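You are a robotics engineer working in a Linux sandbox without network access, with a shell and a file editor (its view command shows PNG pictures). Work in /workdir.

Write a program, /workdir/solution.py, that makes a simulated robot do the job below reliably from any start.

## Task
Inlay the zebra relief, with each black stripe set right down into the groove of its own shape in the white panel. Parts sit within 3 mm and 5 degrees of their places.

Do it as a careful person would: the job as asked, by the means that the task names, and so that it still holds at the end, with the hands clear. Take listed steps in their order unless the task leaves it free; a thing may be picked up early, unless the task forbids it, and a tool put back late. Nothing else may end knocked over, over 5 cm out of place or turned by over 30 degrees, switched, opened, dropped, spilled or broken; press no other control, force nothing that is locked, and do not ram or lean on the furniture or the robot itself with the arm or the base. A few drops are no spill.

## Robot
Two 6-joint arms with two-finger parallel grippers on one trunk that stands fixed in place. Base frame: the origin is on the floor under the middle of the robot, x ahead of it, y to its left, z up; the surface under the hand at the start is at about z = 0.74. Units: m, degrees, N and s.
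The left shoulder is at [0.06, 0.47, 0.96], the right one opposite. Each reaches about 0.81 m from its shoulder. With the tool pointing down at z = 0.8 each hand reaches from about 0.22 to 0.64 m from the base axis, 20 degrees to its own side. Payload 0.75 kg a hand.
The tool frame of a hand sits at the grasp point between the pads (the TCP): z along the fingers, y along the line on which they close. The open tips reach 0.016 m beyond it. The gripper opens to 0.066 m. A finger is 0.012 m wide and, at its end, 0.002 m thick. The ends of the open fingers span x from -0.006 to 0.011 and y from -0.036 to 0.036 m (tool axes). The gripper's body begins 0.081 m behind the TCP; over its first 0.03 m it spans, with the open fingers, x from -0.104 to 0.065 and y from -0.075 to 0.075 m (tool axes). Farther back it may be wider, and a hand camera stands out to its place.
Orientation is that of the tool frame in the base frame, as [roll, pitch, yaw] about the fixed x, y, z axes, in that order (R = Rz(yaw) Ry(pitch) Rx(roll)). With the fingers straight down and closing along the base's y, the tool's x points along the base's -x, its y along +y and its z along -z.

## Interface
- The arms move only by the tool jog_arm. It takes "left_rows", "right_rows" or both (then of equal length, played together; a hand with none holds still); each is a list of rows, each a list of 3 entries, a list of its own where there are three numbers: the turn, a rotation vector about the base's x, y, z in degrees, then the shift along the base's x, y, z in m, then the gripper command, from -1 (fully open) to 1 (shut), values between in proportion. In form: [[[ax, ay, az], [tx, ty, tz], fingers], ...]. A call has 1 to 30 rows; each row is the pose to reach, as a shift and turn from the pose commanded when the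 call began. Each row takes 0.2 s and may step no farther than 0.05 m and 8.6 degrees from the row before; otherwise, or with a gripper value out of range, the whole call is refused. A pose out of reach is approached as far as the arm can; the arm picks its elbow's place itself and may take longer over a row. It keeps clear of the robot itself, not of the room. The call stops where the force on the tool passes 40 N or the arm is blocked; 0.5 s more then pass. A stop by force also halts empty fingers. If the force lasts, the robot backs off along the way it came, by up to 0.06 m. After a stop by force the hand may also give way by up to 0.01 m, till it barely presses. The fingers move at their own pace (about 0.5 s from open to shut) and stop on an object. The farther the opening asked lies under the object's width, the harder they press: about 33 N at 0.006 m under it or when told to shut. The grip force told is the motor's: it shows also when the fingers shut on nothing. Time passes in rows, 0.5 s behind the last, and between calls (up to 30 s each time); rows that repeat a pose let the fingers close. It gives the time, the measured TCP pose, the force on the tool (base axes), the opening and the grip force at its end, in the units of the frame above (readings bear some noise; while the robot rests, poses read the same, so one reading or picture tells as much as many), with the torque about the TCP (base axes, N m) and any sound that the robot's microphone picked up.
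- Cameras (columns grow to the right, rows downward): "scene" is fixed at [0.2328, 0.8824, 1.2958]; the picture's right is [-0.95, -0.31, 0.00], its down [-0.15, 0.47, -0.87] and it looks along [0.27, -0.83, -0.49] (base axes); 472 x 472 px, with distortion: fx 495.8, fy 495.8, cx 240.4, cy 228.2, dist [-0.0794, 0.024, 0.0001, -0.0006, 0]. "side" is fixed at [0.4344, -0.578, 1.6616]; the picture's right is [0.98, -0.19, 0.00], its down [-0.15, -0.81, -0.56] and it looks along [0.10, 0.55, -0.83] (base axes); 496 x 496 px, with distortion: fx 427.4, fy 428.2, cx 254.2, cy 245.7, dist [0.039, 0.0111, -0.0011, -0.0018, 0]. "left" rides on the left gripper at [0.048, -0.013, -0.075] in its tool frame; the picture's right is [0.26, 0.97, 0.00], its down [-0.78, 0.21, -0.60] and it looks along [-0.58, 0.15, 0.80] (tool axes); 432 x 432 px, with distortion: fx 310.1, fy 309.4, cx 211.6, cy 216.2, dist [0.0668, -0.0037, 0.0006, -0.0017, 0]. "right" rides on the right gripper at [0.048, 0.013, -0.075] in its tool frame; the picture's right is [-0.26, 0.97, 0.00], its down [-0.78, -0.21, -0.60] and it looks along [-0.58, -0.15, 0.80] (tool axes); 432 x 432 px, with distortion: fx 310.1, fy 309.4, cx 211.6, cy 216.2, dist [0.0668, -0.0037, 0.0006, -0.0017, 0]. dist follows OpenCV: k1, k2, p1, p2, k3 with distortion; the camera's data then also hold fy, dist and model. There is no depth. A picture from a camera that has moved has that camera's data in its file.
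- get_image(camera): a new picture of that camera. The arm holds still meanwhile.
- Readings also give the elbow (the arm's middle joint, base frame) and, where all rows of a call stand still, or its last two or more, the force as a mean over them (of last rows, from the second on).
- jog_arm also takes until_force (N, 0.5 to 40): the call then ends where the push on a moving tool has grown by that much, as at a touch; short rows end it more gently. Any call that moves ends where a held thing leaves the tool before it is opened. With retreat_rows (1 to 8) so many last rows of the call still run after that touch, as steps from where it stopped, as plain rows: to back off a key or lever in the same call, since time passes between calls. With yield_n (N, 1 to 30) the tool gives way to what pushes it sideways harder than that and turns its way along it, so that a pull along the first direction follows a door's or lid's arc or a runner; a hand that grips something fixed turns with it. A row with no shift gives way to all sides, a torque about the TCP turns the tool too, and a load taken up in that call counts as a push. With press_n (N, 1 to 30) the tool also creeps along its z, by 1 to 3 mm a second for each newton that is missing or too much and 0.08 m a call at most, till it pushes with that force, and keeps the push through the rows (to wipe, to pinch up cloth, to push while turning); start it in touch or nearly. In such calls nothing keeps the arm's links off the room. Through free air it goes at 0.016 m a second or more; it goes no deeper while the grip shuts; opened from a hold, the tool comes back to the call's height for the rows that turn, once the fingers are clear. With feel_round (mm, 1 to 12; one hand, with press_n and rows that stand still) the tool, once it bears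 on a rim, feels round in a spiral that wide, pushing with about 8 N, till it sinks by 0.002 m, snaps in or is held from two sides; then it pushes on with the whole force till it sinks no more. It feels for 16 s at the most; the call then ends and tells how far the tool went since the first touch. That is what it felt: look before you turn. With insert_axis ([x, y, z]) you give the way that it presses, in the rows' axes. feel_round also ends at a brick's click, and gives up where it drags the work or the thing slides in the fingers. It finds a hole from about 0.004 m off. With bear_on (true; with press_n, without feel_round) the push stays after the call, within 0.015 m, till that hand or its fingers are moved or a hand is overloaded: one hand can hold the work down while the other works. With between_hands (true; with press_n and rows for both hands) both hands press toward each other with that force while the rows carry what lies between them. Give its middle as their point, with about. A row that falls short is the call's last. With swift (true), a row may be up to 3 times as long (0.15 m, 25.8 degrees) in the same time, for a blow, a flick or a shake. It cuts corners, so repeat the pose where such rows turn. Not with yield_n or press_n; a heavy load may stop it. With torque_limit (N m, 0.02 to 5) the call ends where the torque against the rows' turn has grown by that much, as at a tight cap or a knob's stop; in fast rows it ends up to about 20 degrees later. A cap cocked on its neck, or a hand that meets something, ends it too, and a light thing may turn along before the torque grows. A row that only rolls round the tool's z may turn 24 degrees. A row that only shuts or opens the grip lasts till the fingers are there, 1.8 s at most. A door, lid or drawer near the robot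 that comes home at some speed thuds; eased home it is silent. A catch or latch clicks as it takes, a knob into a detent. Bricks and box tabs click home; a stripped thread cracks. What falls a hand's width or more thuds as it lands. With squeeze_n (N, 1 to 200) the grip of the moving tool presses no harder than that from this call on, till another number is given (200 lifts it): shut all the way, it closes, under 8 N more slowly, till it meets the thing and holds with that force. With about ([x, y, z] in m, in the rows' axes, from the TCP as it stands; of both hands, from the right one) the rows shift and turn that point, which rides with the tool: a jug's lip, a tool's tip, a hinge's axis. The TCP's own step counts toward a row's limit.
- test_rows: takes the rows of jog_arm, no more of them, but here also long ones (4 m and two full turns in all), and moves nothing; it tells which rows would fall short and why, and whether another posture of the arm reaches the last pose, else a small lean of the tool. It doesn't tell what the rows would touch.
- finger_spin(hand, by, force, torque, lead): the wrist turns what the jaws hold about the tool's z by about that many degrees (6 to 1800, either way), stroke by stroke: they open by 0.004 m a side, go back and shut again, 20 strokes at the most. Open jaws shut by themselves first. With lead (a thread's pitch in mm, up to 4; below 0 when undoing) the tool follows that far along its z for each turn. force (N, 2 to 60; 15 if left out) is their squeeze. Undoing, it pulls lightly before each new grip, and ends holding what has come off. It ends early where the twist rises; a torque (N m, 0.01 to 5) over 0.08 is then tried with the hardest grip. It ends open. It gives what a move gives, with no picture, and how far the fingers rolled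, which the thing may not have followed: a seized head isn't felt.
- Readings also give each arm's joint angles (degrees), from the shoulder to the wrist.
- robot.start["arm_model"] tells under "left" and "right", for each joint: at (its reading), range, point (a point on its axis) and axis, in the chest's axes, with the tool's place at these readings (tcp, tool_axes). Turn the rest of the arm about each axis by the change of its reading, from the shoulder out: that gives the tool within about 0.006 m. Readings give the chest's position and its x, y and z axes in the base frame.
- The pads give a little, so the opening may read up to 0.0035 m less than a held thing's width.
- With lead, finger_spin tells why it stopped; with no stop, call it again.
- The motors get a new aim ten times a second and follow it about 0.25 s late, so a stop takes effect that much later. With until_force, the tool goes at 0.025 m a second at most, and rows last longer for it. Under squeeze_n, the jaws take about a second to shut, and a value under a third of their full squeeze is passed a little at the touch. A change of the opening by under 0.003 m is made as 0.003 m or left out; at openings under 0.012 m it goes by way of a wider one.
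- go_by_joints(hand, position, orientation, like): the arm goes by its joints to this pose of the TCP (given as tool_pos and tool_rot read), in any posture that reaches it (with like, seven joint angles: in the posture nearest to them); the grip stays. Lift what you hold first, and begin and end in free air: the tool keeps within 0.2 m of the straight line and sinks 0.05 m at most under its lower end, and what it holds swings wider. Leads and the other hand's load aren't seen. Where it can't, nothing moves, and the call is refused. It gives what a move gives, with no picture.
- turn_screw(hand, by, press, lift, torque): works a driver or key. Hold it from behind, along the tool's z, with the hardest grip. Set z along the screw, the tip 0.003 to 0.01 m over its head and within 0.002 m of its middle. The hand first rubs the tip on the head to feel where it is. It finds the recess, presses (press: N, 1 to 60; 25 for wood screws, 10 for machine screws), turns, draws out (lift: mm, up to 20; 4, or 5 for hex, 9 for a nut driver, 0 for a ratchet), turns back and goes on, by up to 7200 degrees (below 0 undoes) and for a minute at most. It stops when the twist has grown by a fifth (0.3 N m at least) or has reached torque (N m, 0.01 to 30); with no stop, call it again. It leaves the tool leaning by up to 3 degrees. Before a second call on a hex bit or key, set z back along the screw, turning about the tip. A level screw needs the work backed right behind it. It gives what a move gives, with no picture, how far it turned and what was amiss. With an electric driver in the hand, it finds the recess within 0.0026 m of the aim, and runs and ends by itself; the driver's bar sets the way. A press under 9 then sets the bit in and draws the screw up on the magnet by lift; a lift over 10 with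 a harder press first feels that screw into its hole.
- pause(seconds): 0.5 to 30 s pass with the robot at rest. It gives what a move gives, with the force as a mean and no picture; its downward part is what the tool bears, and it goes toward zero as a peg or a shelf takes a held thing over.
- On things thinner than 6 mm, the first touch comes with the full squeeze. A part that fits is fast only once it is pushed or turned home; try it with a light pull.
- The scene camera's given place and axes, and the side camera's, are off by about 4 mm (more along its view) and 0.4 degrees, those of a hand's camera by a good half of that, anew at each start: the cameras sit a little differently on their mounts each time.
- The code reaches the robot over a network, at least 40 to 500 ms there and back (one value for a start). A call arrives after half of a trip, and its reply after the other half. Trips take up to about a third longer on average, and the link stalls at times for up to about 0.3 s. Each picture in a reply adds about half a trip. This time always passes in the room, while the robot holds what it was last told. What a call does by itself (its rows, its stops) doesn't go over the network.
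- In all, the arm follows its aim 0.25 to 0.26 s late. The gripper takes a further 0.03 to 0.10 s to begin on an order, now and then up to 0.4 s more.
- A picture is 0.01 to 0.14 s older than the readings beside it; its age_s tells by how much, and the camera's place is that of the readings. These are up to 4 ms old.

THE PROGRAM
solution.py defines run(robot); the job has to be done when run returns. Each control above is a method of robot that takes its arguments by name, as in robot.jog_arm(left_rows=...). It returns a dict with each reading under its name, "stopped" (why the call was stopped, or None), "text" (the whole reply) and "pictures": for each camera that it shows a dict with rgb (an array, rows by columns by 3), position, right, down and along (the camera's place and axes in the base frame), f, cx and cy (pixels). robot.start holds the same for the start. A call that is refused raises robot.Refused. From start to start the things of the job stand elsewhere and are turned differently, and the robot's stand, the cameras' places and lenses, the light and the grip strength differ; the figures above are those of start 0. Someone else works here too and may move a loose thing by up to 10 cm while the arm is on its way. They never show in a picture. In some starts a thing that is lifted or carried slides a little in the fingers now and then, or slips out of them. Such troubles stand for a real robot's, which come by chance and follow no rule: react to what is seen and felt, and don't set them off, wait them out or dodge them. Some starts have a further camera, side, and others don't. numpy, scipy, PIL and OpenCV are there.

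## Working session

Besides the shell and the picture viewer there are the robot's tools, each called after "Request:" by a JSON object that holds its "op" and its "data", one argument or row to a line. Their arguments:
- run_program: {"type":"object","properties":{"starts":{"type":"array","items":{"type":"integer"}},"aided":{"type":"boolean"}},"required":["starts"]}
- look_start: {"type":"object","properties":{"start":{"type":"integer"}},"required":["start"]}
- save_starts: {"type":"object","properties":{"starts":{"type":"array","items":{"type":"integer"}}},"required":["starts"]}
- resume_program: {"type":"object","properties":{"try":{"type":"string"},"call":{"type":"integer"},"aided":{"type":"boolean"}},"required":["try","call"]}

Start 0 reads:
time_s: 0.0
left_tool_pos: [0.3704, 0.1941, 1.0274]
left_tool_rot: [179.5, -0.5, 179.9]
left_wrist_force: [0.6, 1.0, 0.5]
left_wrist_torque: [0.02, -0.01, -0.04]
left_gripper_width: 0.0659
left_gripper_force: 0.0
left_joint angles: [41.6, 11.5, 0.0, 81.4, 0.0, 87.8, 41.4]
left_elbow: [0.1478, 0.3921, 1.2421]
right_tool_pos: [0.2819, -0.0695, 1.0656]
right_tool_rot: [-179.4, -0.4, -179.8]
right_wrist_force: [-0.7, -0.4, -0.1]
right_wrist_torque: [0.03, -0.02, 0.0]
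right_gripper_width: 0.0659
right_gripper_force: 0.0
right_joint angles: [61.0, 21.2, 0.0, 59.8, 0.1, 99.7, 60.8]
right_elbow: [0.1391, -0.327, 1.218]
chest position: [0.0002, -0.0001, 0.9601]
chest axes: [[1.0, 0.0, 0.0], [0.0, 1.0, 0.0], [0.0, 0.0, 1.0]]
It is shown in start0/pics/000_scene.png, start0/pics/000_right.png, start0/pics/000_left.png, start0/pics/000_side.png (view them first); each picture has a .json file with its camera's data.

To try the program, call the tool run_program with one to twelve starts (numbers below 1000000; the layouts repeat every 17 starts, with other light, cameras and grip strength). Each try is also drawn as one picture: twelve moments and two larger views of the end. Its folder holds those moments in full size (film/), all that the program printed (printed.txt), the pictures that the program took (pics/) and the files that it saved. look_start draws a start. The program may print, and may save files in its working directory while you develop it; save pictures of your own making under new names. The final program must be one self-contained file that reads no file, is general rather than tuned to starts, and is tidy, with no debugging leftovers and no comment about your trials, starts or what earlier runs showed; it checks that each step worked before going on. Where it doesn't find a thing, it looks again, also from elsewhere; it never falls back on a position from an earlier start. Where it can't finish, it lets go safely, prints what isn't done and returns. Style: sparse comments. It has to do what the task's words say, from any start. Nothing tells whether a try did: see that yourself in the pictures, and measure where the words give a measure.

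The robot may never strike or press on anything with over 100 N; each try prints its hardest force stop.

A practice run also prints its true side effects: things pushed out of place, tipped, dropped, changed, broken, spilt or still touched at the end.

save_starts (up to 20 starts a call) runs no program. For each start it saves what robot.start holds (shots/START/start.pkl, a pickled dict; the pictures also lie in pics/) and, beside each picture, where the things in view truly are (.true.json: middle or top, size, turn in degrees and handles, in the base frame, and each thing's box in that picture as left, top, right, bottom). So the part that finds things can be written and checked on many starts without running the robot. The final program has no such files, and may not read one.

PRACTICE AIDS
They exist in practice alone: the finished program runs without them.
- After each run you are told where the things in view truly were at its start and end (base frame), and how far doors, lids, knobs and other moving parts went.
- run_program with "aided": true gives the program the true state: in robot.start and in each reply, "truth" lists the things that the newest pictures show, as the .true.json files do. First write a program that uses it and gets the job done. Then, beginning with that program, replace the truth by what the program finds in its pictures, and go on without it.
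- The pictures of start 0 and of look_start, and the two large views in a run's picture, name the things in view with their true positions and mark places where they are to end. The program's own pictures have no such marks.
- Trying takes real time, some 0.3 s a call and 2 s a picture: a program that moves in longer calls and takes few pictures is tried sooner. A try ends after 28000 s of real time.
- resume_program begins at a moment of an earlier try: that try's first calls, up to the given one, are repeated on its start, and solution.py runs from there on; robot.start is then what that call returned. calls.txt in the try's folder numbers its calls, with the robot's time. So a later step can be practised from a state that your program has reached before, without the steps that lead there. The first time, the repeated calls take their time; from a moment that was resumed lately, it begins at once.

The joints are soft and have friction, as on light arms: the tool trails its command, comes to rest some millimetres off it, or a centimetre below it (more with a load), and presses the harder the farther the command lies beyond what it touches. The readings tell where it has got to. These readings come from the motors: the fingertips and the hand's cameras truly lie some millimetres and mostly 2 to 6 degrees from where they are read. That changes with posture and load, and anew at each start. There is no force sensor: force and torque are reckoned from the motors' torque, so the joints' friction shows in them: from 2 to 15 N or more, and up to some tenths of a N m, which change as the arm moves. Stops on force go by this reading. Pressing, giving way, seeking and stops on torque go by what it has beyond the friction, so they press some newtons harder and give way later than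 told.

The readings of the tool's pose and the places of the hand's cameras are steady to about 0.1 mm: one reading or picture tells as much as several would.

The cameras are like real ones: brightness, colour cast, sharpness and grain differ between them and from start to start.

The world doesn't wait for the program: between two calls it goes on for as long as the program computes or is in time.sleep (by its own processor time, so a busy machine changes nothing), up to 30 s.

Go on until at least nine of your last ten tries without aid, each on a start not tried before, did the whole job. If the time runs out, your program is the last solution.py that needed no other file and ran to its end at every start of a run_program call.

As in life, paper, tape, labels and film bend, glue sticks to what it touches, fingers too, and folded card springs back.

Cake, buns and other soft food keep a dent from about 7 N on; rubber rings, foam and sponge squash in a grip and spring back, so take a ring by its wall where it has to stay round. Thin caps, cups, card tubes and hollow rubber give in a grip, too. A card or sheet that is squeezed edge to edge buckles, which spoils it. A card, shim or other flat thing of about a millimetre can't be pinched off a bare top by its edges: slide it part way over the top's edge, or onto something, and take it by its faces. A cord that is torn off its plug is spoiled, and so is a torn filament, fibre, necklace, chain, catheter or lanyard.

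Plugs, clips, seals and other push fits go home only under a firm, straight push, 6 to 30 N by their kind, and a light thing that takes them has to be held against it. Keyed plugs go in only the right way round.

```bash
cd /workdir; ls -laR . | head -50; cat start0/pics/*.json; nproc; free -g; python3 -c "import cv2, scipy, numpy; print(cv2.__version__, scipy.__version__, numpy.__version__)"; pip list 2>/dev/null
```

```text
.:
total 16
drwxr-xr-x  4 agent agent 4096 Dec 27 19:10 .
drwxr-xr-x 22 root  root  4096 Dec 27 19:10 ..
drwxr-xr-x  2 agent agent 4096 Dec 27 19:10 pics
drwxr-xr-x  3 agent agent 4096 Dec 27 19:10 start0

./pics:
total 8
drwxr-xr-x 2 agent agent 4096 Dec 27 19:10 .
drwxr-xr-x 4 agent agent 4096 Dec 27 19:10 ..

./start0:
total 12
drwxr-xr-x 3 agent agent 4096 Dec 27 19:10 .
drwxr-xr-x 4 agent agent 4096 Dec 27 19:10 ..
drwxr-xr-x 2 agent agent 4096 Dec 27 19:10 pics

./start0/pics:
total 1156
drwxr-xr-x 2 agent agent   4096 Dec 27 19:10 .
drwxr-xr-x 3 agent agent   4096 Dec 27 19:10 ..
-rw-r--r-- 1 agent agent    277 Jan  1  1970 000_left.json
-rw-r--r-- 1 agent agent 260618 Jan  1  1970 000_left.png
-rw-r--r-- 1 agent agent    277 Jan  1  1970 000_right.json
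-rw-r--r-- 1 agent agent 238935 Jan  1  1970 000_right.png
-rw-r--r-- 1 agent agent    276 Jan  1  1970 000_scene.json
-rw-r--r-- 1 agent agent 316732 Jan  1  1970 000_scene.png
-rw-r--r-- 1 agent agent    275 Jan  1  1970 000_side.json
-rw-r--r-- 1 agent agent 335601 Jan  1  1970 000_side.png
{"position": [0.3233, 0.1814, 1.1027], "right": [-0.2531, 0.9674, 0.0097], "down": [0.7821, 0.1987, 0.5906], "along": [0.5694, 0.1571, -0.8069], "f": 310.1, "cx": 211.6, "cy": 216.2, "fy": 309.4, "dist": [0.0668, -0.0037, 0.0006, -0.0017, 0], "model": "radial", "age_s": 0.043}{"position": [0.2345, -0.0562, 1.1412], "right": [0.2532, 0.9673, -0.012], "down": [0.7805, -0.197, 0.5933], "along": [0.5715, -0.1595, -0.8049], "f": 310.1, "cx": 211.6, "cy": 216.2, "fy": 309.4, "dist": [0.0668, -0.0037, 0.0006, -0.0017, 0], "model": "radial", "age_s": 0.03}{"position": [0.2328, 0.8824, 1.2958], "right": [-0.9509, -0.3096, 0.0], "down": [-0.1524, 0.468, -0.8705], "along": [0.2696, -0.8277, -0.4922], "f": 495.8, "cx": 240.4, "cy": 228.2, "fy": 495.8, "dist": [-0.0794, 0.024, 0.0001, -0.0006, 0], "model": "radial", "age_s": 0.032}{"position": [0.4344, -0.578, 1.6616], "right": [0.9827, -0.1854, 0.0], "down": [-0.153, -0.8111, -0.5646], "along": [0.1047, 0.5548, -0.8254], "f": 427.4, "cx": 254.2, "cy": 245.7, "fy": 428.2, "dist": [0.039, 0.0111, -0.0011, -0.0018, 0], "model": "radial", "age_s": 0.037}2
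               total        used        free      shared  buff/cache   available
Mem:               3           0           3           0           0           3
Swap:              0           0           0
4.12.0 1.16.1 2.3.5
```

View /workdir/start0/pics/000_scene.png

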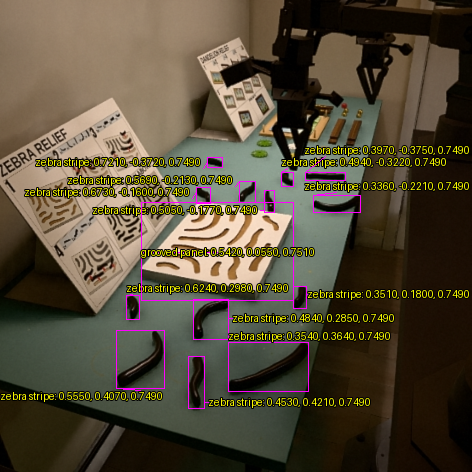

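View /workdir/start0/pics/000_right.png

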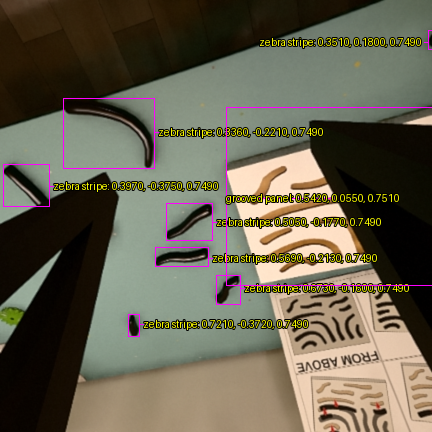

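View /workdir/start0/pics/000_left.png

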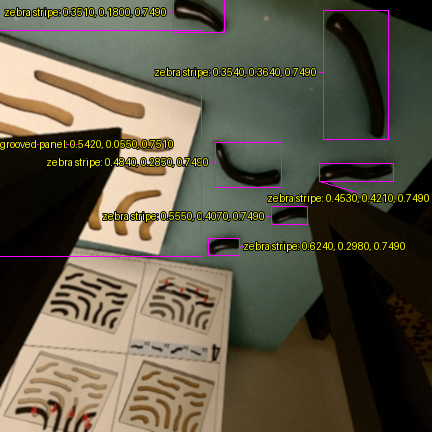

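View /workdir/start0/pics/000_side.png

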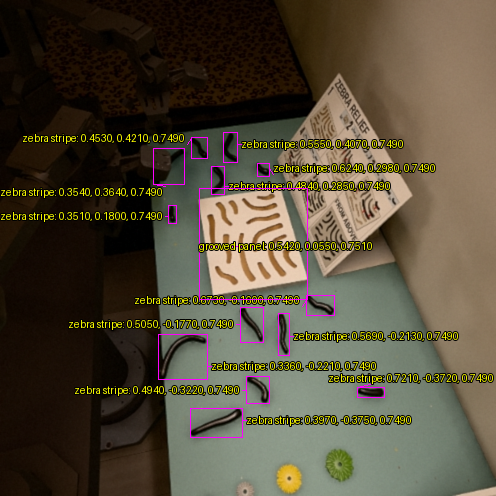

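Request:
{"op": "save_starts", "data": {
  "starts": [0,1,2,3,4,5,6,7,8,9,10,11,12,13,14,15,16]
}}

```text
shots/0: start.pkl, pics/000_scene.true.json, pics/000_right.true.json, pics/000_left.true.json, pics/000_side.true.json
shots/1: start.pkl, pics/000_scene.true.json, pics/000_right.true.json, pics/000_left.true.json, pics/000_side.true.json
shots/2: start.pkl, pics/000_scene.true.json, pics/000_right.true.json, pics/000_left.true.json, pics/000_side.true.json
shots/3: start.pkl, pics/000_scene.true.json, pics/000_right.true.json, pics/000_left.true.json, pics/000_side.true.json
shots/4: start.pkl, pics/000_scene.true.json, pics/000_right.true.json, pics/000_left.true.json, pics/000_side.true.json
shots/5: start.pkl, pics/000_scene.true.json, pics/000_right.true.json, pics/000_left.true.json, pics/000_side.true.json
shots/6: start.pkl, pics/000_scene.true.json, pics/000_right.true.json, pics/000_left.true.json, pics/000_side.true.json
shots/7: start.pkl, pics/000_scene.true.json, pics/000_right.true.json, pics/000_left.true.json, pics/000_side.true.json
shots/8: start.pkl, pics/000_scene.true.json, pics/000_right.true.json, pics/000_left.true.json, pics/000_side.true.json
shots/9: start.pkl, pics/000_scene.true.json, pics/000_right.true.json, pics/000_left.true.json, pics/000_side.true.json
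shots/10: start.pkl, pics/000_scene.true.json, pics/000_right.true.json, pics/000_left.true.json, pics/000_side.true.json
shots/11: start.pkl, pics/000_scene.true.json, pics/000_right.true.json, pics/000_left.true.json, pics/000_side.true.json
shots/12: start.pkl, pics/000_scene.true.json, pics/000_right.true.json, pics/000_left.true.json, pics/000_side.true.json
shots/13: start.pkl, pics/000_scene.true.json, pics/000_right.true.json, pics/000_left.true.json, pics/000_side.true.json
shots/14: start.pkl, pics/000_scene.true.json, pics/000_right.true.json, pics/000_left.true.json, pics/000_side.true.json
shots/15: start.pkl, pics/000_scene.true.json, pics/000_right.true.json, pics/000_left.true.json, pics/000_side.true.json
shots/16: start.pkl, pics/000_scene.true.json, pics/000_right.true.json, pics/000_left.true.json, pics/000_side.true.json
```

```bash
cd /workdir; ls shots/0 shots/0/pics; python3 -c "
import pickle,json
d=pickle.load(open('shots/0/start.pkl','rb'))
for k,v in d.items():
    if k=='pictures':
        for c,p in v.items():
            print(c,{kk:(vv if kk!='rgb' else vv.shape) for kk,vv in p.items()})
    else: print(k,v)
"; cat shots/0/pics/000_side.true.json
```

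```text
shots/0:
pics
start.pkl

shots/0/pics:
000_left.json
000_left.png
000_left.true.json
000_right.json
000_right.png
000_right.true.json
000_scene.json
000_scene.png
000_scene.true.json
000_side.json
000_side.png
000_side.true.json
stopped None
text time_s: 0.0
left_tool_pos: [0.3704, 0.1941, 1.0274]
left_tool_rot: [179.5, -0.5, 179.9]
left_wrist_force: [0.6, 1.0, 0.5]
left_wrist_torque: [0.02, -0.01, -0.04]
left_gripper_width: 0.0659
left_gripper_force: 0.0
left_joint angles: [41.6, 11.5, 0.0, 81.4, 0.0, 87.8, 41.4]
left_elbow: [0.1478, 0.3921, 1.2421]
right_tool_pos: [0.2819, -0.0695, 1.0656]
right_tool_rot: [-179.4, -0.4, -179.8]
right_wrist_force: [-0.7, -0.4, -0.1]
right_wrist_torque: [0.03, -0.02, 0.0]
right_gripper_width: 0.0659
right_gripper_force: 0.0
right_joint angles: [61.0, 21.2, 0.0, 59.8, 0.1, 99.7, 60.8]
right_elbow: [0.1391, -0.327, 1.218]
chest position: [0.0002, -0.0001, 0.9601]
chest axes: [[1.0, 0.0, 0.0], [0.0, 1.0, 0.0], [0.0, 0.0, 1.0]]
time_s 0.0
left_tool_pos [0.3704, 0.1941, 1.0274]
left_tool_rot [179.5, -0.5, 179.9]
left_wrist_force [0.6, 1.0, 0.5]
left_wrist_torque [0.02, -0.01, -0.04]
left_gripper_width 0.0659
left_gripper_force 0.0
left_joint angles [41.6, 11.5, 0.0, 81.4, 0.0, 87.8, 41.4]
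left_elbow [0.1478, 0.3921, 1.2421]
right_tool_pos [0.2819, -0.0695, 1.0656]
right_tool_rot [-179.4, -0.4, -179.8]
right_wrist_force [-0.7, -0.4, -0.1]
right_wrist_torque [0.03, -0.02, 0.0]
right_gripper_width 0.0659
right_gripper_force 0.0
right_joint angles [61.0, 21.2, 0.0, 59.8, 0.1, 99.7, 60.8]
right_elbow [0.1391, -0.327, 1.218]
chest position [0.0002, -0.0001, 0.9601]
chest axes [[1.0, 0.0, 0.0], [0.0, 1.0, 0.0], [0.0, 0.0, 1.0]]
scene {'position': array([0.2328, 0.8824, 1.2958]), 'right': array([-0.9509, -0.3096,  0.    ]), 'down': array([-0.1524,  0.468 , -0.8705]), 'along': array([ 0.2696, -0.8277, -0.4922]), 'f': 495.8, 'cx': 240.4, 'cy': 228.2, 'fy': 495.8, 'dist': array([-0.0794,  0.024 ,  0.0001, -0.0006,  0.    ]), 'model': 'radial', 'age_s': 0.032, 'rgb': (472, 472, 3)}
right {'position': array([ 0.2345, -0.0562,  1.1412]), 'right': array([ 0.2532,  0.9673, -0.012 ]), 'down': array([ 0.7805, -0.197 ,  0.5933]), 'along': array([ 0.5715, -0.1595, -0.8049]), 'f': 310.1, 'cx': 211.6, 'cy': 216.2, 'fy': 309.4, 'dist': array([ 0.0668, -0.0037,  0.0006, -0.0017,  0.    ]), 'model': 'radial', 'age_s': 0.03, 'rgb': (432, 432, 3)}
left {'position': array([0.3233, 0.1814, 1.1027]), 'right': array([-0.2531,  0.9674,  0.0097]), 'down': array([0.7821, 0.1987, 0.5906]), 'along': array([ 0.5694,  0.1571, -0.8069]), 'f': 310.1, 'cx': 211.6, 'cy': 216.2, 'fy': 309.4, 'dist': array([ 0.0668, -0.0037,  0.0006, -0.0017,  0.    ]), 'model': 'radial', 'age_s': 0.043, 'rgb': (432, 432, 3)}
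side {'position': array([ 0.4344, -0.578 ,  1.6616]), 'right': array([ 0.9827, -0.1854,  0.    ]), 'down': array([-0.153 , -0.8111, -0.5646]), 'along': array([ 0.1047,  0.5548, -0.8254]), 'f': 427.4, 'cx': 254.2, 'cy': 245.7, 'fy': 428.2, 'dist': array([ 0.039 ,  0.0111, -0.0011, -0.0018,  0.    ]), 'model': 'radial', 'age_s': 0.037, 'rgb': (496, 496, 3)}
arm_model {'left': {'at': [41.63, 11.46, 0.01, 81.42, 0.0, 87.84, 41.43], 'range': [[-175.0, 175.0], [-104.0, 70.0], [0.0, 0.0], [2.0, 178.0], [-175.0, 175.0], [-105.0, 126.0], [-175.0, 175.0]], 'point': [[0.06, 0.47, -0.048], [0.06, 0.47, 0.0], [0.06, 0.47, 0.0], [0.1482, 0.3916, 0.2822], [0.2975, 0.2589, 0.2721], [0.3722, 0.1926, 0.2671], [0.3712, 0.1935, 0.1624]], 'axis': [[0.0, 0.0, -1.0], [0.6643, 0.7475, 0.0], [0.0, 0.0, 0.0], [0.6643, 0.7475, 0.0], [-0.7465, 0.6634, 0.0503], [0.6643, 0.7475, 0.0], [0.0094, -0.0083, 0.9999]], 'slides': [False, False, False, False, False, False, False], 'tcp': [0.3704, 0.1943, 0.0674], 'tool_axes': [[-1.0, 0.0026, 0.0086], [0.0026, 1.0, 0.0083], [-0.0086, 0.0083, -0.9999]]}, 'right': {'at': [60.98, 21.16, 0.0, 59.81, 0.08, 99.7, 60.76], 'range': [[-175.0, 175.0], [-104.0, 70.0], [0.0, 0.0], [2.0, 178.0], [-175.0, 175.0], [-105.0, 126.0], [-175.0, 175.0]], 'point': [[0.06, -0.47, -0.0481], [0.06, -0.47, 0.0], [0.06, -0.47, 0.0], [0.1395, -0.3267, 0.2583], [0.2353, -0.154, 0.2896], [0.2832, -0.0677, 0.3053], [0.2825, -0.0687, 0.2006]], 'axis': [[0.0, 0.0, 1.0], [-0.8744, 0.4852, 0.0], [0.0, 0.0, 0.0], [-0.8744, 0.4852, 0.0], [0.4792, 0.8636, 0.1569], [-0.8745, 0.485, 0.0014], [-0.0069, -0.0096, -0.9999]], 'slides': [False, False, False, False, False, False, False], 'tcp': [0.2819, -0.0696, 0.1056], 'tool_axes': [[-1.0, -0.0032, 0.0061], [-0.0032, 0.9999, -0.0096], [-0.0061, -0.0096,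 -0.9999]]}}
{"time_s": 0.0, "things": [{"name": "zebra stripe", "centre": [0.624, 0.298, 0.749], "size": [0.019, 0.05, 0.018], "yaw": -145.0, "tilt": 0, "foot_top_z": [0.74, 0.758], "box": [257, 163, 269, 176]}, {"name": "zebra stripe", "centre": [0.484, 0.285, 0.749], "size": [0.053, 0.091, 0.018], "yaw": 12.0, "tilt": 0, "foot_top_z": [0.74, 0.758], "box": [211, 166, 224, 194]}, {"name": "zebra stripe", "centre": [0.569, -0.213, 0.749], "size": [0.023, 0.094, 0.018], "yaw": -11.0, "tilt": 0, "foot_top_z": [0.74, 0.758], "box": [278, 313, 289, 355]}, {"name": "zebra stripe", "centre": [0.555, 0.407, 0.749], "size": [0.077, 0.091, 0.018], "yaw": -41.0, "tilt": 0, "foot_top_z": [0.74, 0.758], "box": [223, 132, 237, 162]}, {"name": "zebra stripe", "centre": [0.336, -0.221, 0.749], "size": [0.122, 0.059, 0.018], "yaw": -133.0, "tilt": 0, "foot_top_z": [0.74, 0.758], "box": [158, 334, 207, 379]}, {"name": "zebra stripe", "centre": [0.494, -0.322, 0.749], "size": [0.064, 0.026, 0.018], "yaw": 113.0, "tilt": 0, "foot_top_z": [0.74, 0.758], "box": [246, 376, 269, 403]}, {"name": "zebra stripe", "centre": [0.721, -0.372, 0.749], "size": [0.052, 0.024, 0.018], "yaw": -32.0, "tilt": 0, "foot_top_z": [0.74, 0.758], "box": [357, 387, 384, 397]}, {"name": "zebra stripe", "centre": [0.351, 0.18, 0.749], "size": [0.05, 0.021, 0.018], "yaw": 79.0, "tilt": 0, "foot_top_z": [0.74, 0.758], "box": [168, 205, 176, 223]}, {"name": "zebra stripe", "centre": [0.354, 0.364, 0.749], "size": [0.148, 0.026, 0.018], "yaw": -129.0, "tilt": 0, "foot_top_z": [0.74, 0.758], "box": [153, 148, 184, 184]}, {"name": "zebra stripe", "centre": [0.453, 0.421, 0.749], "size": [0.086, 0.034, 0.018], "yaw": 96.0, "tilt": 0, "foot_top_z": [0.74, 0.758], "box": [191, 137, 207, 158]}, {"name": "zebra stripe", "centre":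 [0.505, -0.177, 0.749], "size": [0.091, 0.019, 0.018], "yaw": -65.0, "tilt": 0, "foot_top_z": [0.74, 0.758], "box": [240, 307, 263, 342]}, {"name": "zebra stripe", "centre": [0.673, -0.16, 0.749], "size": [0.06, 0.049, 0.018], "yaw": -84.0, "tilt": 0, "foot_top_z": [0.74, 0.758], "box": [306, 295, 334, 315]}, {"name": "zebra stripe", "centre": [0.397, -0.375, 0.749], "size": [0.109, 0.019, 0.018], "yaw": -165.0, "tilt": 0, "foot_top_z": [0.74, 0.758], "box": [190, 408, 242, 437]}, {"name": "grooved panel", "centre": [0.542, 0.055, 0.751], "size": [0.3, 0.23, 0.022], "yaw": -90.0, "tilt": 0, "foot_top_z": [0.74, 0.762], "box": [199, 188, 307, 299]}]}
```

```bash
cd /workdir; python3 -c "
import pickle,json,glob
for s in range(17):
    d=pickle.load(open(f'shots/{s}/start.pkl','rb'))
    cams=[k for k in d if isinstance(d[k],dict) and 'rgb' in d[k]]
    print(s,cams,[d[c]['rgb'].shape[0] for c in cams], d['left_tool_pos'],d['right_tool_pos'], d['chest position'], d['scene']['position'], d.get('side',{}).get('position'))
    T={}
    for f in glob.glob(f'shots/{s}/pics/*.true.json'):
        for t in json.load(open(f))['things']:
            T[(t['name'],tuple(t['centre']))]=t
    print('  n',len(T))
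    for k,t in sorted(T.items(), key=lambda kt:(kt[0][0],kt[1]['size'])):
        if t['name']!='zebra stripe' or s<4: print('   ',t['name'],t['centre'],t['size'],t['yaw'],t['tilt'],t['foot_top_z'])
"
```

```text
Traceback (most recent call last):
  File "<string>", line 6, in <module>
    print(s,cams,[d[c]['rgb'].shape[0] for c in cams], d['left_tool_pos'],d['right_tool_pos'], d['chest position'], d['scene']['position'], d.get('side',{}).get('position'))
                                                                                                                    ~^^^^^^^^^
KeyError: 'scene'
```

```bash
cd /workdir; mkdir -p view; python3 -c "
import pickle,cv2,numpy as np
for cam in ['scene','side','left','right']:
    ims=[]
    for s in range(17):
        d=pickle.load(open(f'shots/{s}/start.pkl','rb'))
        if cam in d:
            im=cv2.resize(d[cam]['rgb'][:,:,::-1],(400,400),interpolation=cv2.INTER_AREA).copy()
            cv2.putText(im,str(s),(5,20),0,0.7,(0,255,255),2)
            ims.append(im)
    while len(ims)%5: ims.append(np.zeros((400,400,3),np.uint8))
    cv2.imwrite(f'view/all_{cam}.png',np.vstack([np.hstack(ims[i:i+5]) for i in range(0,len(ims),5)]))
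"
```

```text
Traceback (most recent call last):
  File "<string>", line 12, in <module>
    cv2.imwrite(f'view/all_{cam}.png',np.vstack([np.hstack(ims[i:i+5]) for i in range(0,len(ims),5)]))
                                      ~~~~~~~~~^^^^^^^^^^^^^^^^^^^^^^^^^^^^^^^^^^^^^^^^^^^^^^^^^^^^^^
ValueError: need at least one array to concatenate
```

```bash
cd /workdir; python3 -c "
import pickle,json,glob
for s in range(17):
    d=pickle.load(open(f'shots/{s}/start.pkl','rb'))
    P=d['pictures']
    cams=list(P)
    print(s,cams,[P[c]['rgb'].shape[0] for c in cams], [P[c]['f'] for c in cams],d['left_tool_pos'],d['right_tool_pos'], d['chest position'], P['scene']['position'], P.get('side',{}).get('position'))
    T={}
    for f in glob.glob(f'shots/{s}/pics/*.true.json'):
        for t in json.load(open(f))['things']:
            T[(t['name'],tuple(t['centre']))]=t
    print('  n',len(T))
    for k,t in sorted(T.items(), key=lambda kt:(kt[0][0],kt[1]['size'])):
        if t['name']!='zebra stripe' or s<4: print('   ',t['name'],t['centre'],t['size'],t['yaw'],t['tilt'],t['foot_top_z'])
"
```

```text
0 ['scene', 'right', 'left', 'side'] [472, 432, 432, 496] [495.8, 310.1, 310.1, 427.4] [0.3704, 0.1941, 1.0274] [0.2819, -0.0695, 1.0656] [0.0002, -0.0001, 0.9601] [0.2328 0.8824 1.2958] [ 0.4344 -0.578   1.6616]
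  n 14
    grooved panel [0.542, 0.055, 0.751] [0.3, 0.23, 0.022] -90.0 0 [0.74, 0.762]
    zebra stripe [0.624, 0.298, 0.749] [0.019, 0.05, 0.018] -145.0 0 [0.74, 0.758]
    zebra stripe [0.569, -0.213, 0.749] [0.023, 0.094, 0.018] -11.0 0 [0.74, 0.758]
    zebra stripe [0.351, 0.18, 0.749] [0.05, 0.021, 0.018] 79.0 0 [0.74, 0.758]
    zebra stripe [0.721, -0.372, 0.749] [0.052, 0.024, 0.018] -32.0 0 [0.74, 0.758]
    zebra stripe [0.484, 0.285, 0.749] [0.053, 0.091, 0.018] 12.0 0 [0.74, 0.758]
    zebra stripe [0.673, -0.16, 0.749] [0.06, 0.049, 0.018] -84.0 0 [0.74, 0.758]
    zebra stripe [0.494, -0.322, 0.749] [0.064, 0.026, 0.018] 113.0 0 [0.74, 0.758]
    zebra stripe [0.555, 0.407, 0.749] [0.077, 0.091, 0.018] -41.0 0 [0.74, 0.758]
    zebra stripe [0.453, 0.421, 0.749] [0.086, 0.034, 0.018] 96.0 0 [0.74, 0.758]
    zebra stripe [0.505, -0.177, 0.749] [0.091, 0.019, 0.018] -65.0 0 [0.74, 0.758]
    zebra stripe [0.397, -0.375, 0.749] [0.109, 0.019, 0.018] -165.0 0 [0.74, 0.758]
    zebra stripe [0.336, -0.221, 0.749] [0.122, 0.059, 0.018] -133.0 0 [0.74, 0.758]
    zebra stripe [0.354, 0.364, 0.749] [0.148, 0.026, 0.018] -129.0 0 [0.74, 0.758]
1 ['scene', 'right', 'left', 'side'] [472, 432, 432, 496] [487.6, 310.1, 310.1, 445.9] [0.417, 0.3973, 1.0411] [0.3527, -0.025, 0.9549] [-0.0001, -0.0, 0.9601] [0.0829 0.9304 1.2791] [ 0.3118 -0.4815  1.7148]
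  n 15
    grooved panel [0.442, 0.105, 0.751] [0.3, 0.23, 0.022] -90.0 0 [0.74, 0.762]
    zebra leaflet [0.689, 0.151, 0.873] [0.42, 0.193, 0.265] -87.0 0 [0.74, 1.005]
    zebra stripe [0.487, 0.313, 0.749] [0.019, 0.05, 0.018] 107.0 0 [0.74, 0.758]
    zebra stripe [0.468, -0.214, 0.749] [0.023, 0.094, 0.018] -3.0 0 [0.74, 0.758]
    zebra stripe [0.259, 0.305, 0.749] [0.05, 0.021, 0.018] 97.0 0 [0.74, 0.758]
    zebra stripe [0.559, -0.36, 0.749] [0.052, 0.024, 0.018] 160.0 0 [0.74, 0.758]
    zebra stripe [0.386, 0.347, 0.749] [0.053, 0.091, 0.018] 17.0 0 [0.74, 0.758]
    zebra stripe [0.521, -0.103, 0.749] [0.06, 0.049, 0.018] -51.0 0 [0.74, 0.758]
    zebra stripe [0.423, -0.284, 0.749] [0.064, 0.026, 0.018] 89.0 0 [0.74, 0.758]
    zebra stripe [0.465, 0.438, 0.749] [0.077, 0.091, 0.018] -37.0 0 [0.74, 0.758]
    zebra stripe [0.347, 0.466, 0.749] [0.086, 0.034, 0.018] 84.0 0 [0.74, 0.758]
    zebra stripe [0.385, -0.114, 0.749] [0.091, 0.019, 0.018] -79.0 0 [0.74, 0.758]
    zebra stripe [0.34, -0.247, 0.749] [0.109, 0.019, 0.018] 63.0 0 [0.74, 0.758]
    zebra stripe [0.272, -0.106, 0.749] [0.122, 0.059, 0.018] 99.0 0 [0.74, 0.758]
    zebra stripe [0.281, 0.45, 0.749] [0.148, 0.026, 0.018] 99.0 0 [0.74, 0.758]
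2 ['scene', 'right', 'left', 'side'] [472, 432, 432, 496] [472.3, 310.1, 310.1, 669.3] [0.3747, 0.1862, 1.0054] [0.2845, -0.0554, 1.0681] [0.0, 0.0001, 0.9599] [0.254  0.9017 1.1739] [-0.1783 -0.9412  2.1546]
  n 14
    grooved panel [0.542, 0.055, 0.751] [0.3, 0.23, 0.022] -90.0 0 [0.74, 0.762]
    zebra stripe [0.643, 0.275, 0.749] [0.019, 0.05, 0.018] -25.0 0 [0.74, 0.758]
    zebra stripe [0.572, -0.237, 0.749] [0.023, 0.094, 0.018] -3.0 0 [0.74, 0.758]
    zebra stripe [0.384, 0.238, 0.749] [0.05, 0.021, 0.018] 95.0 0 [0.74, 0.758]
    zebra stripe [0.648, -0.291, 0.749] [0.052, 0.024, 0.018] -97.0 0 [0.74, 0.758]
    zebra stripe [0.496, 0.299, 0.749] [0.053, 0.091, 0.018] -4.0 0 [0.74, 0.758]
    zebra stripe [0.639, -0.175, 0.749] [0.06, 0.049, 0.018] 29.0 0 [0.74, 0.758]
    zebra stripe [0.498, -0.256, 0.749] [0.064, 0.026, 0.018] 72.0 0 [0.74, 0.758]
    zebra stripe [0.604, 0.379, 0.749] [0.077, 0.091, 0.018] -13.0 0 [0.74, 0.758]
    zebra stripe [0.459, 0.428, 0.749] [0.086, 0.034, 0.018] -77.0 0 [0.74, 0.758]
    zebra stripe [0.468, -0.17, 0.749] [0.091, 0.019, 0.018] 159.0 0 [0.74, 0.758]
    zebra stripe [0.44, -0.373, 0.749] [0.109, 0.019, 0.018] -86.0 0 [0.74, 0.758]
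    zebra stripe [0.348, -0.218, 0.749] [0.122, 0.059, 0.018] 103.0 0 [0.74, 0.758]
    zebra stripe [0.349, 0.368, 0.749] [0.148, 0.026, 0.018] 93.0 0 [0.74, 0.758]
3 ['scene', 'right', 'left', 'side'] [472, 432, 432, 496] [509.3, 310.1, 310.1, 669.3] [0.3436, 0.2383, 1.0217] [0.352, -0.0337, 0.9958] [-0.0001, 0.0, 0.9598] [ 0.1557 -0.7709  1.2741] [-0.0254  0.7922  1.8752]
  n 15
    grooved panel [0.492, 0.055, 0.751] [0.3, 0.23, 0.022] -90.0 0 [0.74, 0.762]
    zebra leaflet [0.727, 0.117, 0.873] [0.42, 0.193, 0.265] -90.0 0 [0.74, 1.005]
    zebra stripe [0.533, 0.255, 0.749] [0.019, 0.05, 0.018] -103.0 0 [0.74, 0.758]
    zebra stripe [0.523, -0.242, 0.749] [0.023, 0.094, 0.018] -8.0 0 [0.74, 0.758]
    zebra stripe [0.379, 0.322, 0.749] [0.05, 0.021, 0.018] 74.0 0 [0.74, 0.758]
    zebra stripe [0.595, -0.197, 0.749] [0.052, 0.024, 0.018] -68.0 0 [0.74, 0.758]
    zebra stripe [0.436, 0.297, 0.749] [0.053, 0.091, 0.018] 17.0 0 [0.74, 0.758]
    zebra stripe [0.685, -0.163, 0.749] [0.06, 0.049, 0.018] 24.0 0 [0.74, 0.758]
    zebra stripe [0.426, -0.344, 0.749] [0.064, 0.026, 0.018] 86.0 0 [0.74, 0.758]
    zebra stripe [0.536, 0.354, 0.749] [0.077, 0.091, 0.018] -42.0 0 [0.74, 0.758]
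    zebra stripe [0.394, 0.441, 0.749] [0.086, 0.034, 0.018] 86.0 0 [0.74, 0.758]
    zebra stripe [0.436, -0.191, 0.749] [0.091, 0.019, 0.018] -82.0 0 [0.74, 0.758]
    zebra stripe [0.377, -0.196, 0.749] [0.109, 0.019, 0.018] 85.0 0 [0.74, 0.758]
    zebra stripe [0.313, -0.197, 0.749] [0.122, 0.059, 0.018] 92.0 0 [0.74, 0.758]
    zebra stripe [0.29, 0.286, 0.749] [0.148, 0.026, 0.018] 77.0 0 [0.74, 0.758]
4 ['scene', 'right', 'left', 'side'] [472, 432, 432, 496] [517.6, 310.1, 310.1, 669.3] [0.3465, 0.35, 1.0609] [0.353, -0.0135, 0.9544] [0.0002, -0.0, 0.9601] [0.3202 1.0116 1.0878] [-0.258  -0.5466  1.8806]
  n 15
    grooved panel [0.442, 0.105, 0.751] [0.3, 0.23, 0.022] -90.0 0 [0.74, 0.762]
    zebra leaflet [0.701, 0.086, 0.873] [0.42, 0.193, 0.265] -90.0 0 [0.74, 1.005]
5 ['scene', 'right', 'left', 'side'] [472, 432, 432, 496] [589.2, 310.1, 310.1, 459.6] [0.3548, 0.2215, 1.0522] [0.3488, -0.0583, 0.9882] [0.0001, 0.0001, 0.96] [0.03   1.1692 1.4116] [0.6858 0.7375 1.5233]
  n 14
    grooved panel [0.542, 0.055, 0.751] [0.3, 0.23, 0.022] -90.0 0 [0.74, 0.762]
6 ['scene', 'right', 'left', 'side'] [472, 432, 432, 496] [410.0, 310.1, 310.1, 596.3] [0.3779, 0.2584, 1.0294] [0.3411, -0.0942, 1.0353] [-0.0001, -0.0002, 0.9602] [0.2817 0.9656 1.0736] [ 0.0236 -1.0606  1.546 ]
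  n 14
    grooved panel [0.542, 0.055, 0.751] [0.3, 0.23, 0.022] -90.0 0 [0.74, 0.762]
7 ['scene', 'right', 'left', 'side'] [472, 432, 432, 496] [535.4, 310.1, 310.1, 669.3] [0.3788, 0.1781, 0.9901] [0.3465, -0.0717, 1.0083] [0.0, -0.0002, 0.96] [ 0.2327 -0.8104  1.1662] [-0.109   1.3126  1.791 ]
  n 14
    grooved panel [0.542, 0.055, 0.751] [0.3, 0.23, 0.022] -90.0 0 [0.74, 0.762]
8 ['scene', 'right', 'left', 'side'] [472, 432, 432, 496] [487.6, 310.1, 310.1, 451.3] [0.4348, 0.2917, 1.0356] [0.3499, -0.0534, 0.9905] [0.0001, 0.0, 0.96] [0.013  0.8187 1.2096] [ 0.7232 -0.7159  1.4681]
  n 15
    grooved panel [0.492, 0.055, 0.751] [0.3, 0.23, 0.022] -90.0 0 [0.74, 0.762]
    zebra leaflet [0.733, 0.089, 0.873] [0.42, 0.193, 0.265] -89.0 0 [0.74, 1.005]
9 ['scene', 'right', 'left', 'side'] [472, 432, 432, 496] [461.7, 310.1, 310.1, 420.6] [0.4037, 0.2766, 1.0496] [0.3365, -0.1098, 0.9987] [0.0, 0.0001, 0.96] [ 0.1092 -0.855   1.202 ] [ 0.0338 -0.4451  1.6742]
  n 14
    grooved panel [0.542, 0.055, 0.751] [0.3, 0.23, 0.022] -90.0 0 [0.74, 0.762]
10 ['scene', 'right', 'left', 'side'] [472, 432, 432, 496] [451.5, 310.1, 310.1, 495.9] [0.4302, 0.2464, 0.9849] [0.3286, -0.1319, 1.0155] [-0.0, -0.0001, 0.96] [0.259  0.9181 1.071 ] [ 0.506  -0.781   1.3704]
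  n 14
    grooved panel [0.542, 0.055, 0.751] [0.3, 0.23, 0.022] -90.0 0 [0.74, 0.762]
11 ['scene', 'right', 'left', 'side'] [472, 432, 432, 496] [527.1, 310.1, 310.1, 429.0] [0.4079, 0.3762, 1.0754] [0.2878, -0.0391, 1.0767] [-0.0, 0.0001, 0.96] [0.0163 0.9536 1.1228] [0.5558 0.6156 1.7124]
  n 14
    grooved panel [0.492, 0.105, 0.751] [0.3, 0.23, 0.022] -90.0 0 [0.74, 0.762]
12 ['scene', 'right', 'left', 'side'] [472, 432, 432, 496] [481.0, 310.1, 310.1, 484.0] [0.3942, 0.2449, 1.0512] [0.3449, -0.0782, 1.0292] [0.0, -0.0, 0.9598] [0.2371 0.9911 1.1044] [ 0.3813 -0.7666  1.3904]
  n 14
    grooved panel [0.542, 0.105, 0.751] [0.3, 0.23, 0.022] -90.0 0 [0.74, 0.762]
13 ['scene', 'right', 'left', 'side'] [472, 432, 432, 496] [589.2, 310.1, 310.1, 669.3] [0.3712, 0.2814, 1.0842] [0.2865, -0.0446, 1.0571] [0.0, 0.0001, 0.96] [0.0334 1.2202 1.3101] [-0.5509  0.9352  2.0141]
  n 14
    grooved panel [0.492, 0.055, 0.751] [0.3, 0.23, 0.022] -90.0 0 [0.74, 0.762]
14 ['scene', 'right', 'left', 'side'] [472, 432, 432, 496] [481.7, 310.1, 310.1, 516.1] [0.3184, 0.1543, 1.0371] [0.2827, -0.0639, 1.0695] [-0.0, -0.0001, 0.9599] [0.1091 0.8714 1.2265] [ 0.2281 -0.7503  1.4553]
  n 14
    grooved panel [0.542, 0.055, 0.751] [0.3, 0.23, 0.022] -90.0 0 [0.74, 0.762]
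15 ['scene', 'right', 'left', 'side'] [472, 432, 432, 496] [509.3, 310.1, 310.1, 442.9] [0.3929, 0.2605, 1.0338] [0.3529, -0.02, 0.9551] [-0.0001, -0.0001, 0.9598] [-0.0123  0.8784  1.1922] [0.6924 0.8278 1.4683]
  n 15
    grooved panel [0.492, 0.105, 0.751] [0.3, 0.23, 0.022] -90.0 0 [0.74, 0.762]
    zebra leaflet [0.728, 0.102, 0.873] [0.42, 0.193, 0.265] -91.0 0 [0.74, 1.005]
16 ['scene', 'right', 'left', 'side'] [472, 432, 432, 496] [492.8, 310.1, 310.1, 459.0] [0.3457, 0.2353, 0.9985] [0.3424, -0.0901, 1.0355] [-0.0, -0.0001, 0.9598] [ 0.0293 -0.7641  1.1514] [ 0.5268 -0.6649  1.5846]
  n 14
    grooved panel [0.542, 0.055, 0.751] [0.3, 0.23, 0.022] -90.0 0 [0.74, 0.762]
```

```bash
cd /workdir; mkdir -p view; python3 -c "
import pickle,cv2,numpy as np
for cam in ['scene','side','left','right']:
    ims=[]
    for s in range(17):
        d=pickle.load(open(f'shots/{s}/start.pkl','rb'))['pictures']
        if cam in d:
            im=cv2.resize(d[cam]['rgb'][:,:,::-1],(400,400),interpolation=cv2.INTER_AREA).copy()
            cv2.putText(im,str(s),(5,20),0,0.7,(0,255,255),2)
            ims.append(im)
    while len(ims)%5: ims.append(np.zeros((400,400,3),np.uint8))
    cv2.imwrite(f'view/all_{cam}.png',np.vstack([np.hstack(ims[i:i+5]) for i in range(0,len(ims),5)]))
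"
```

```text
(no output)
```

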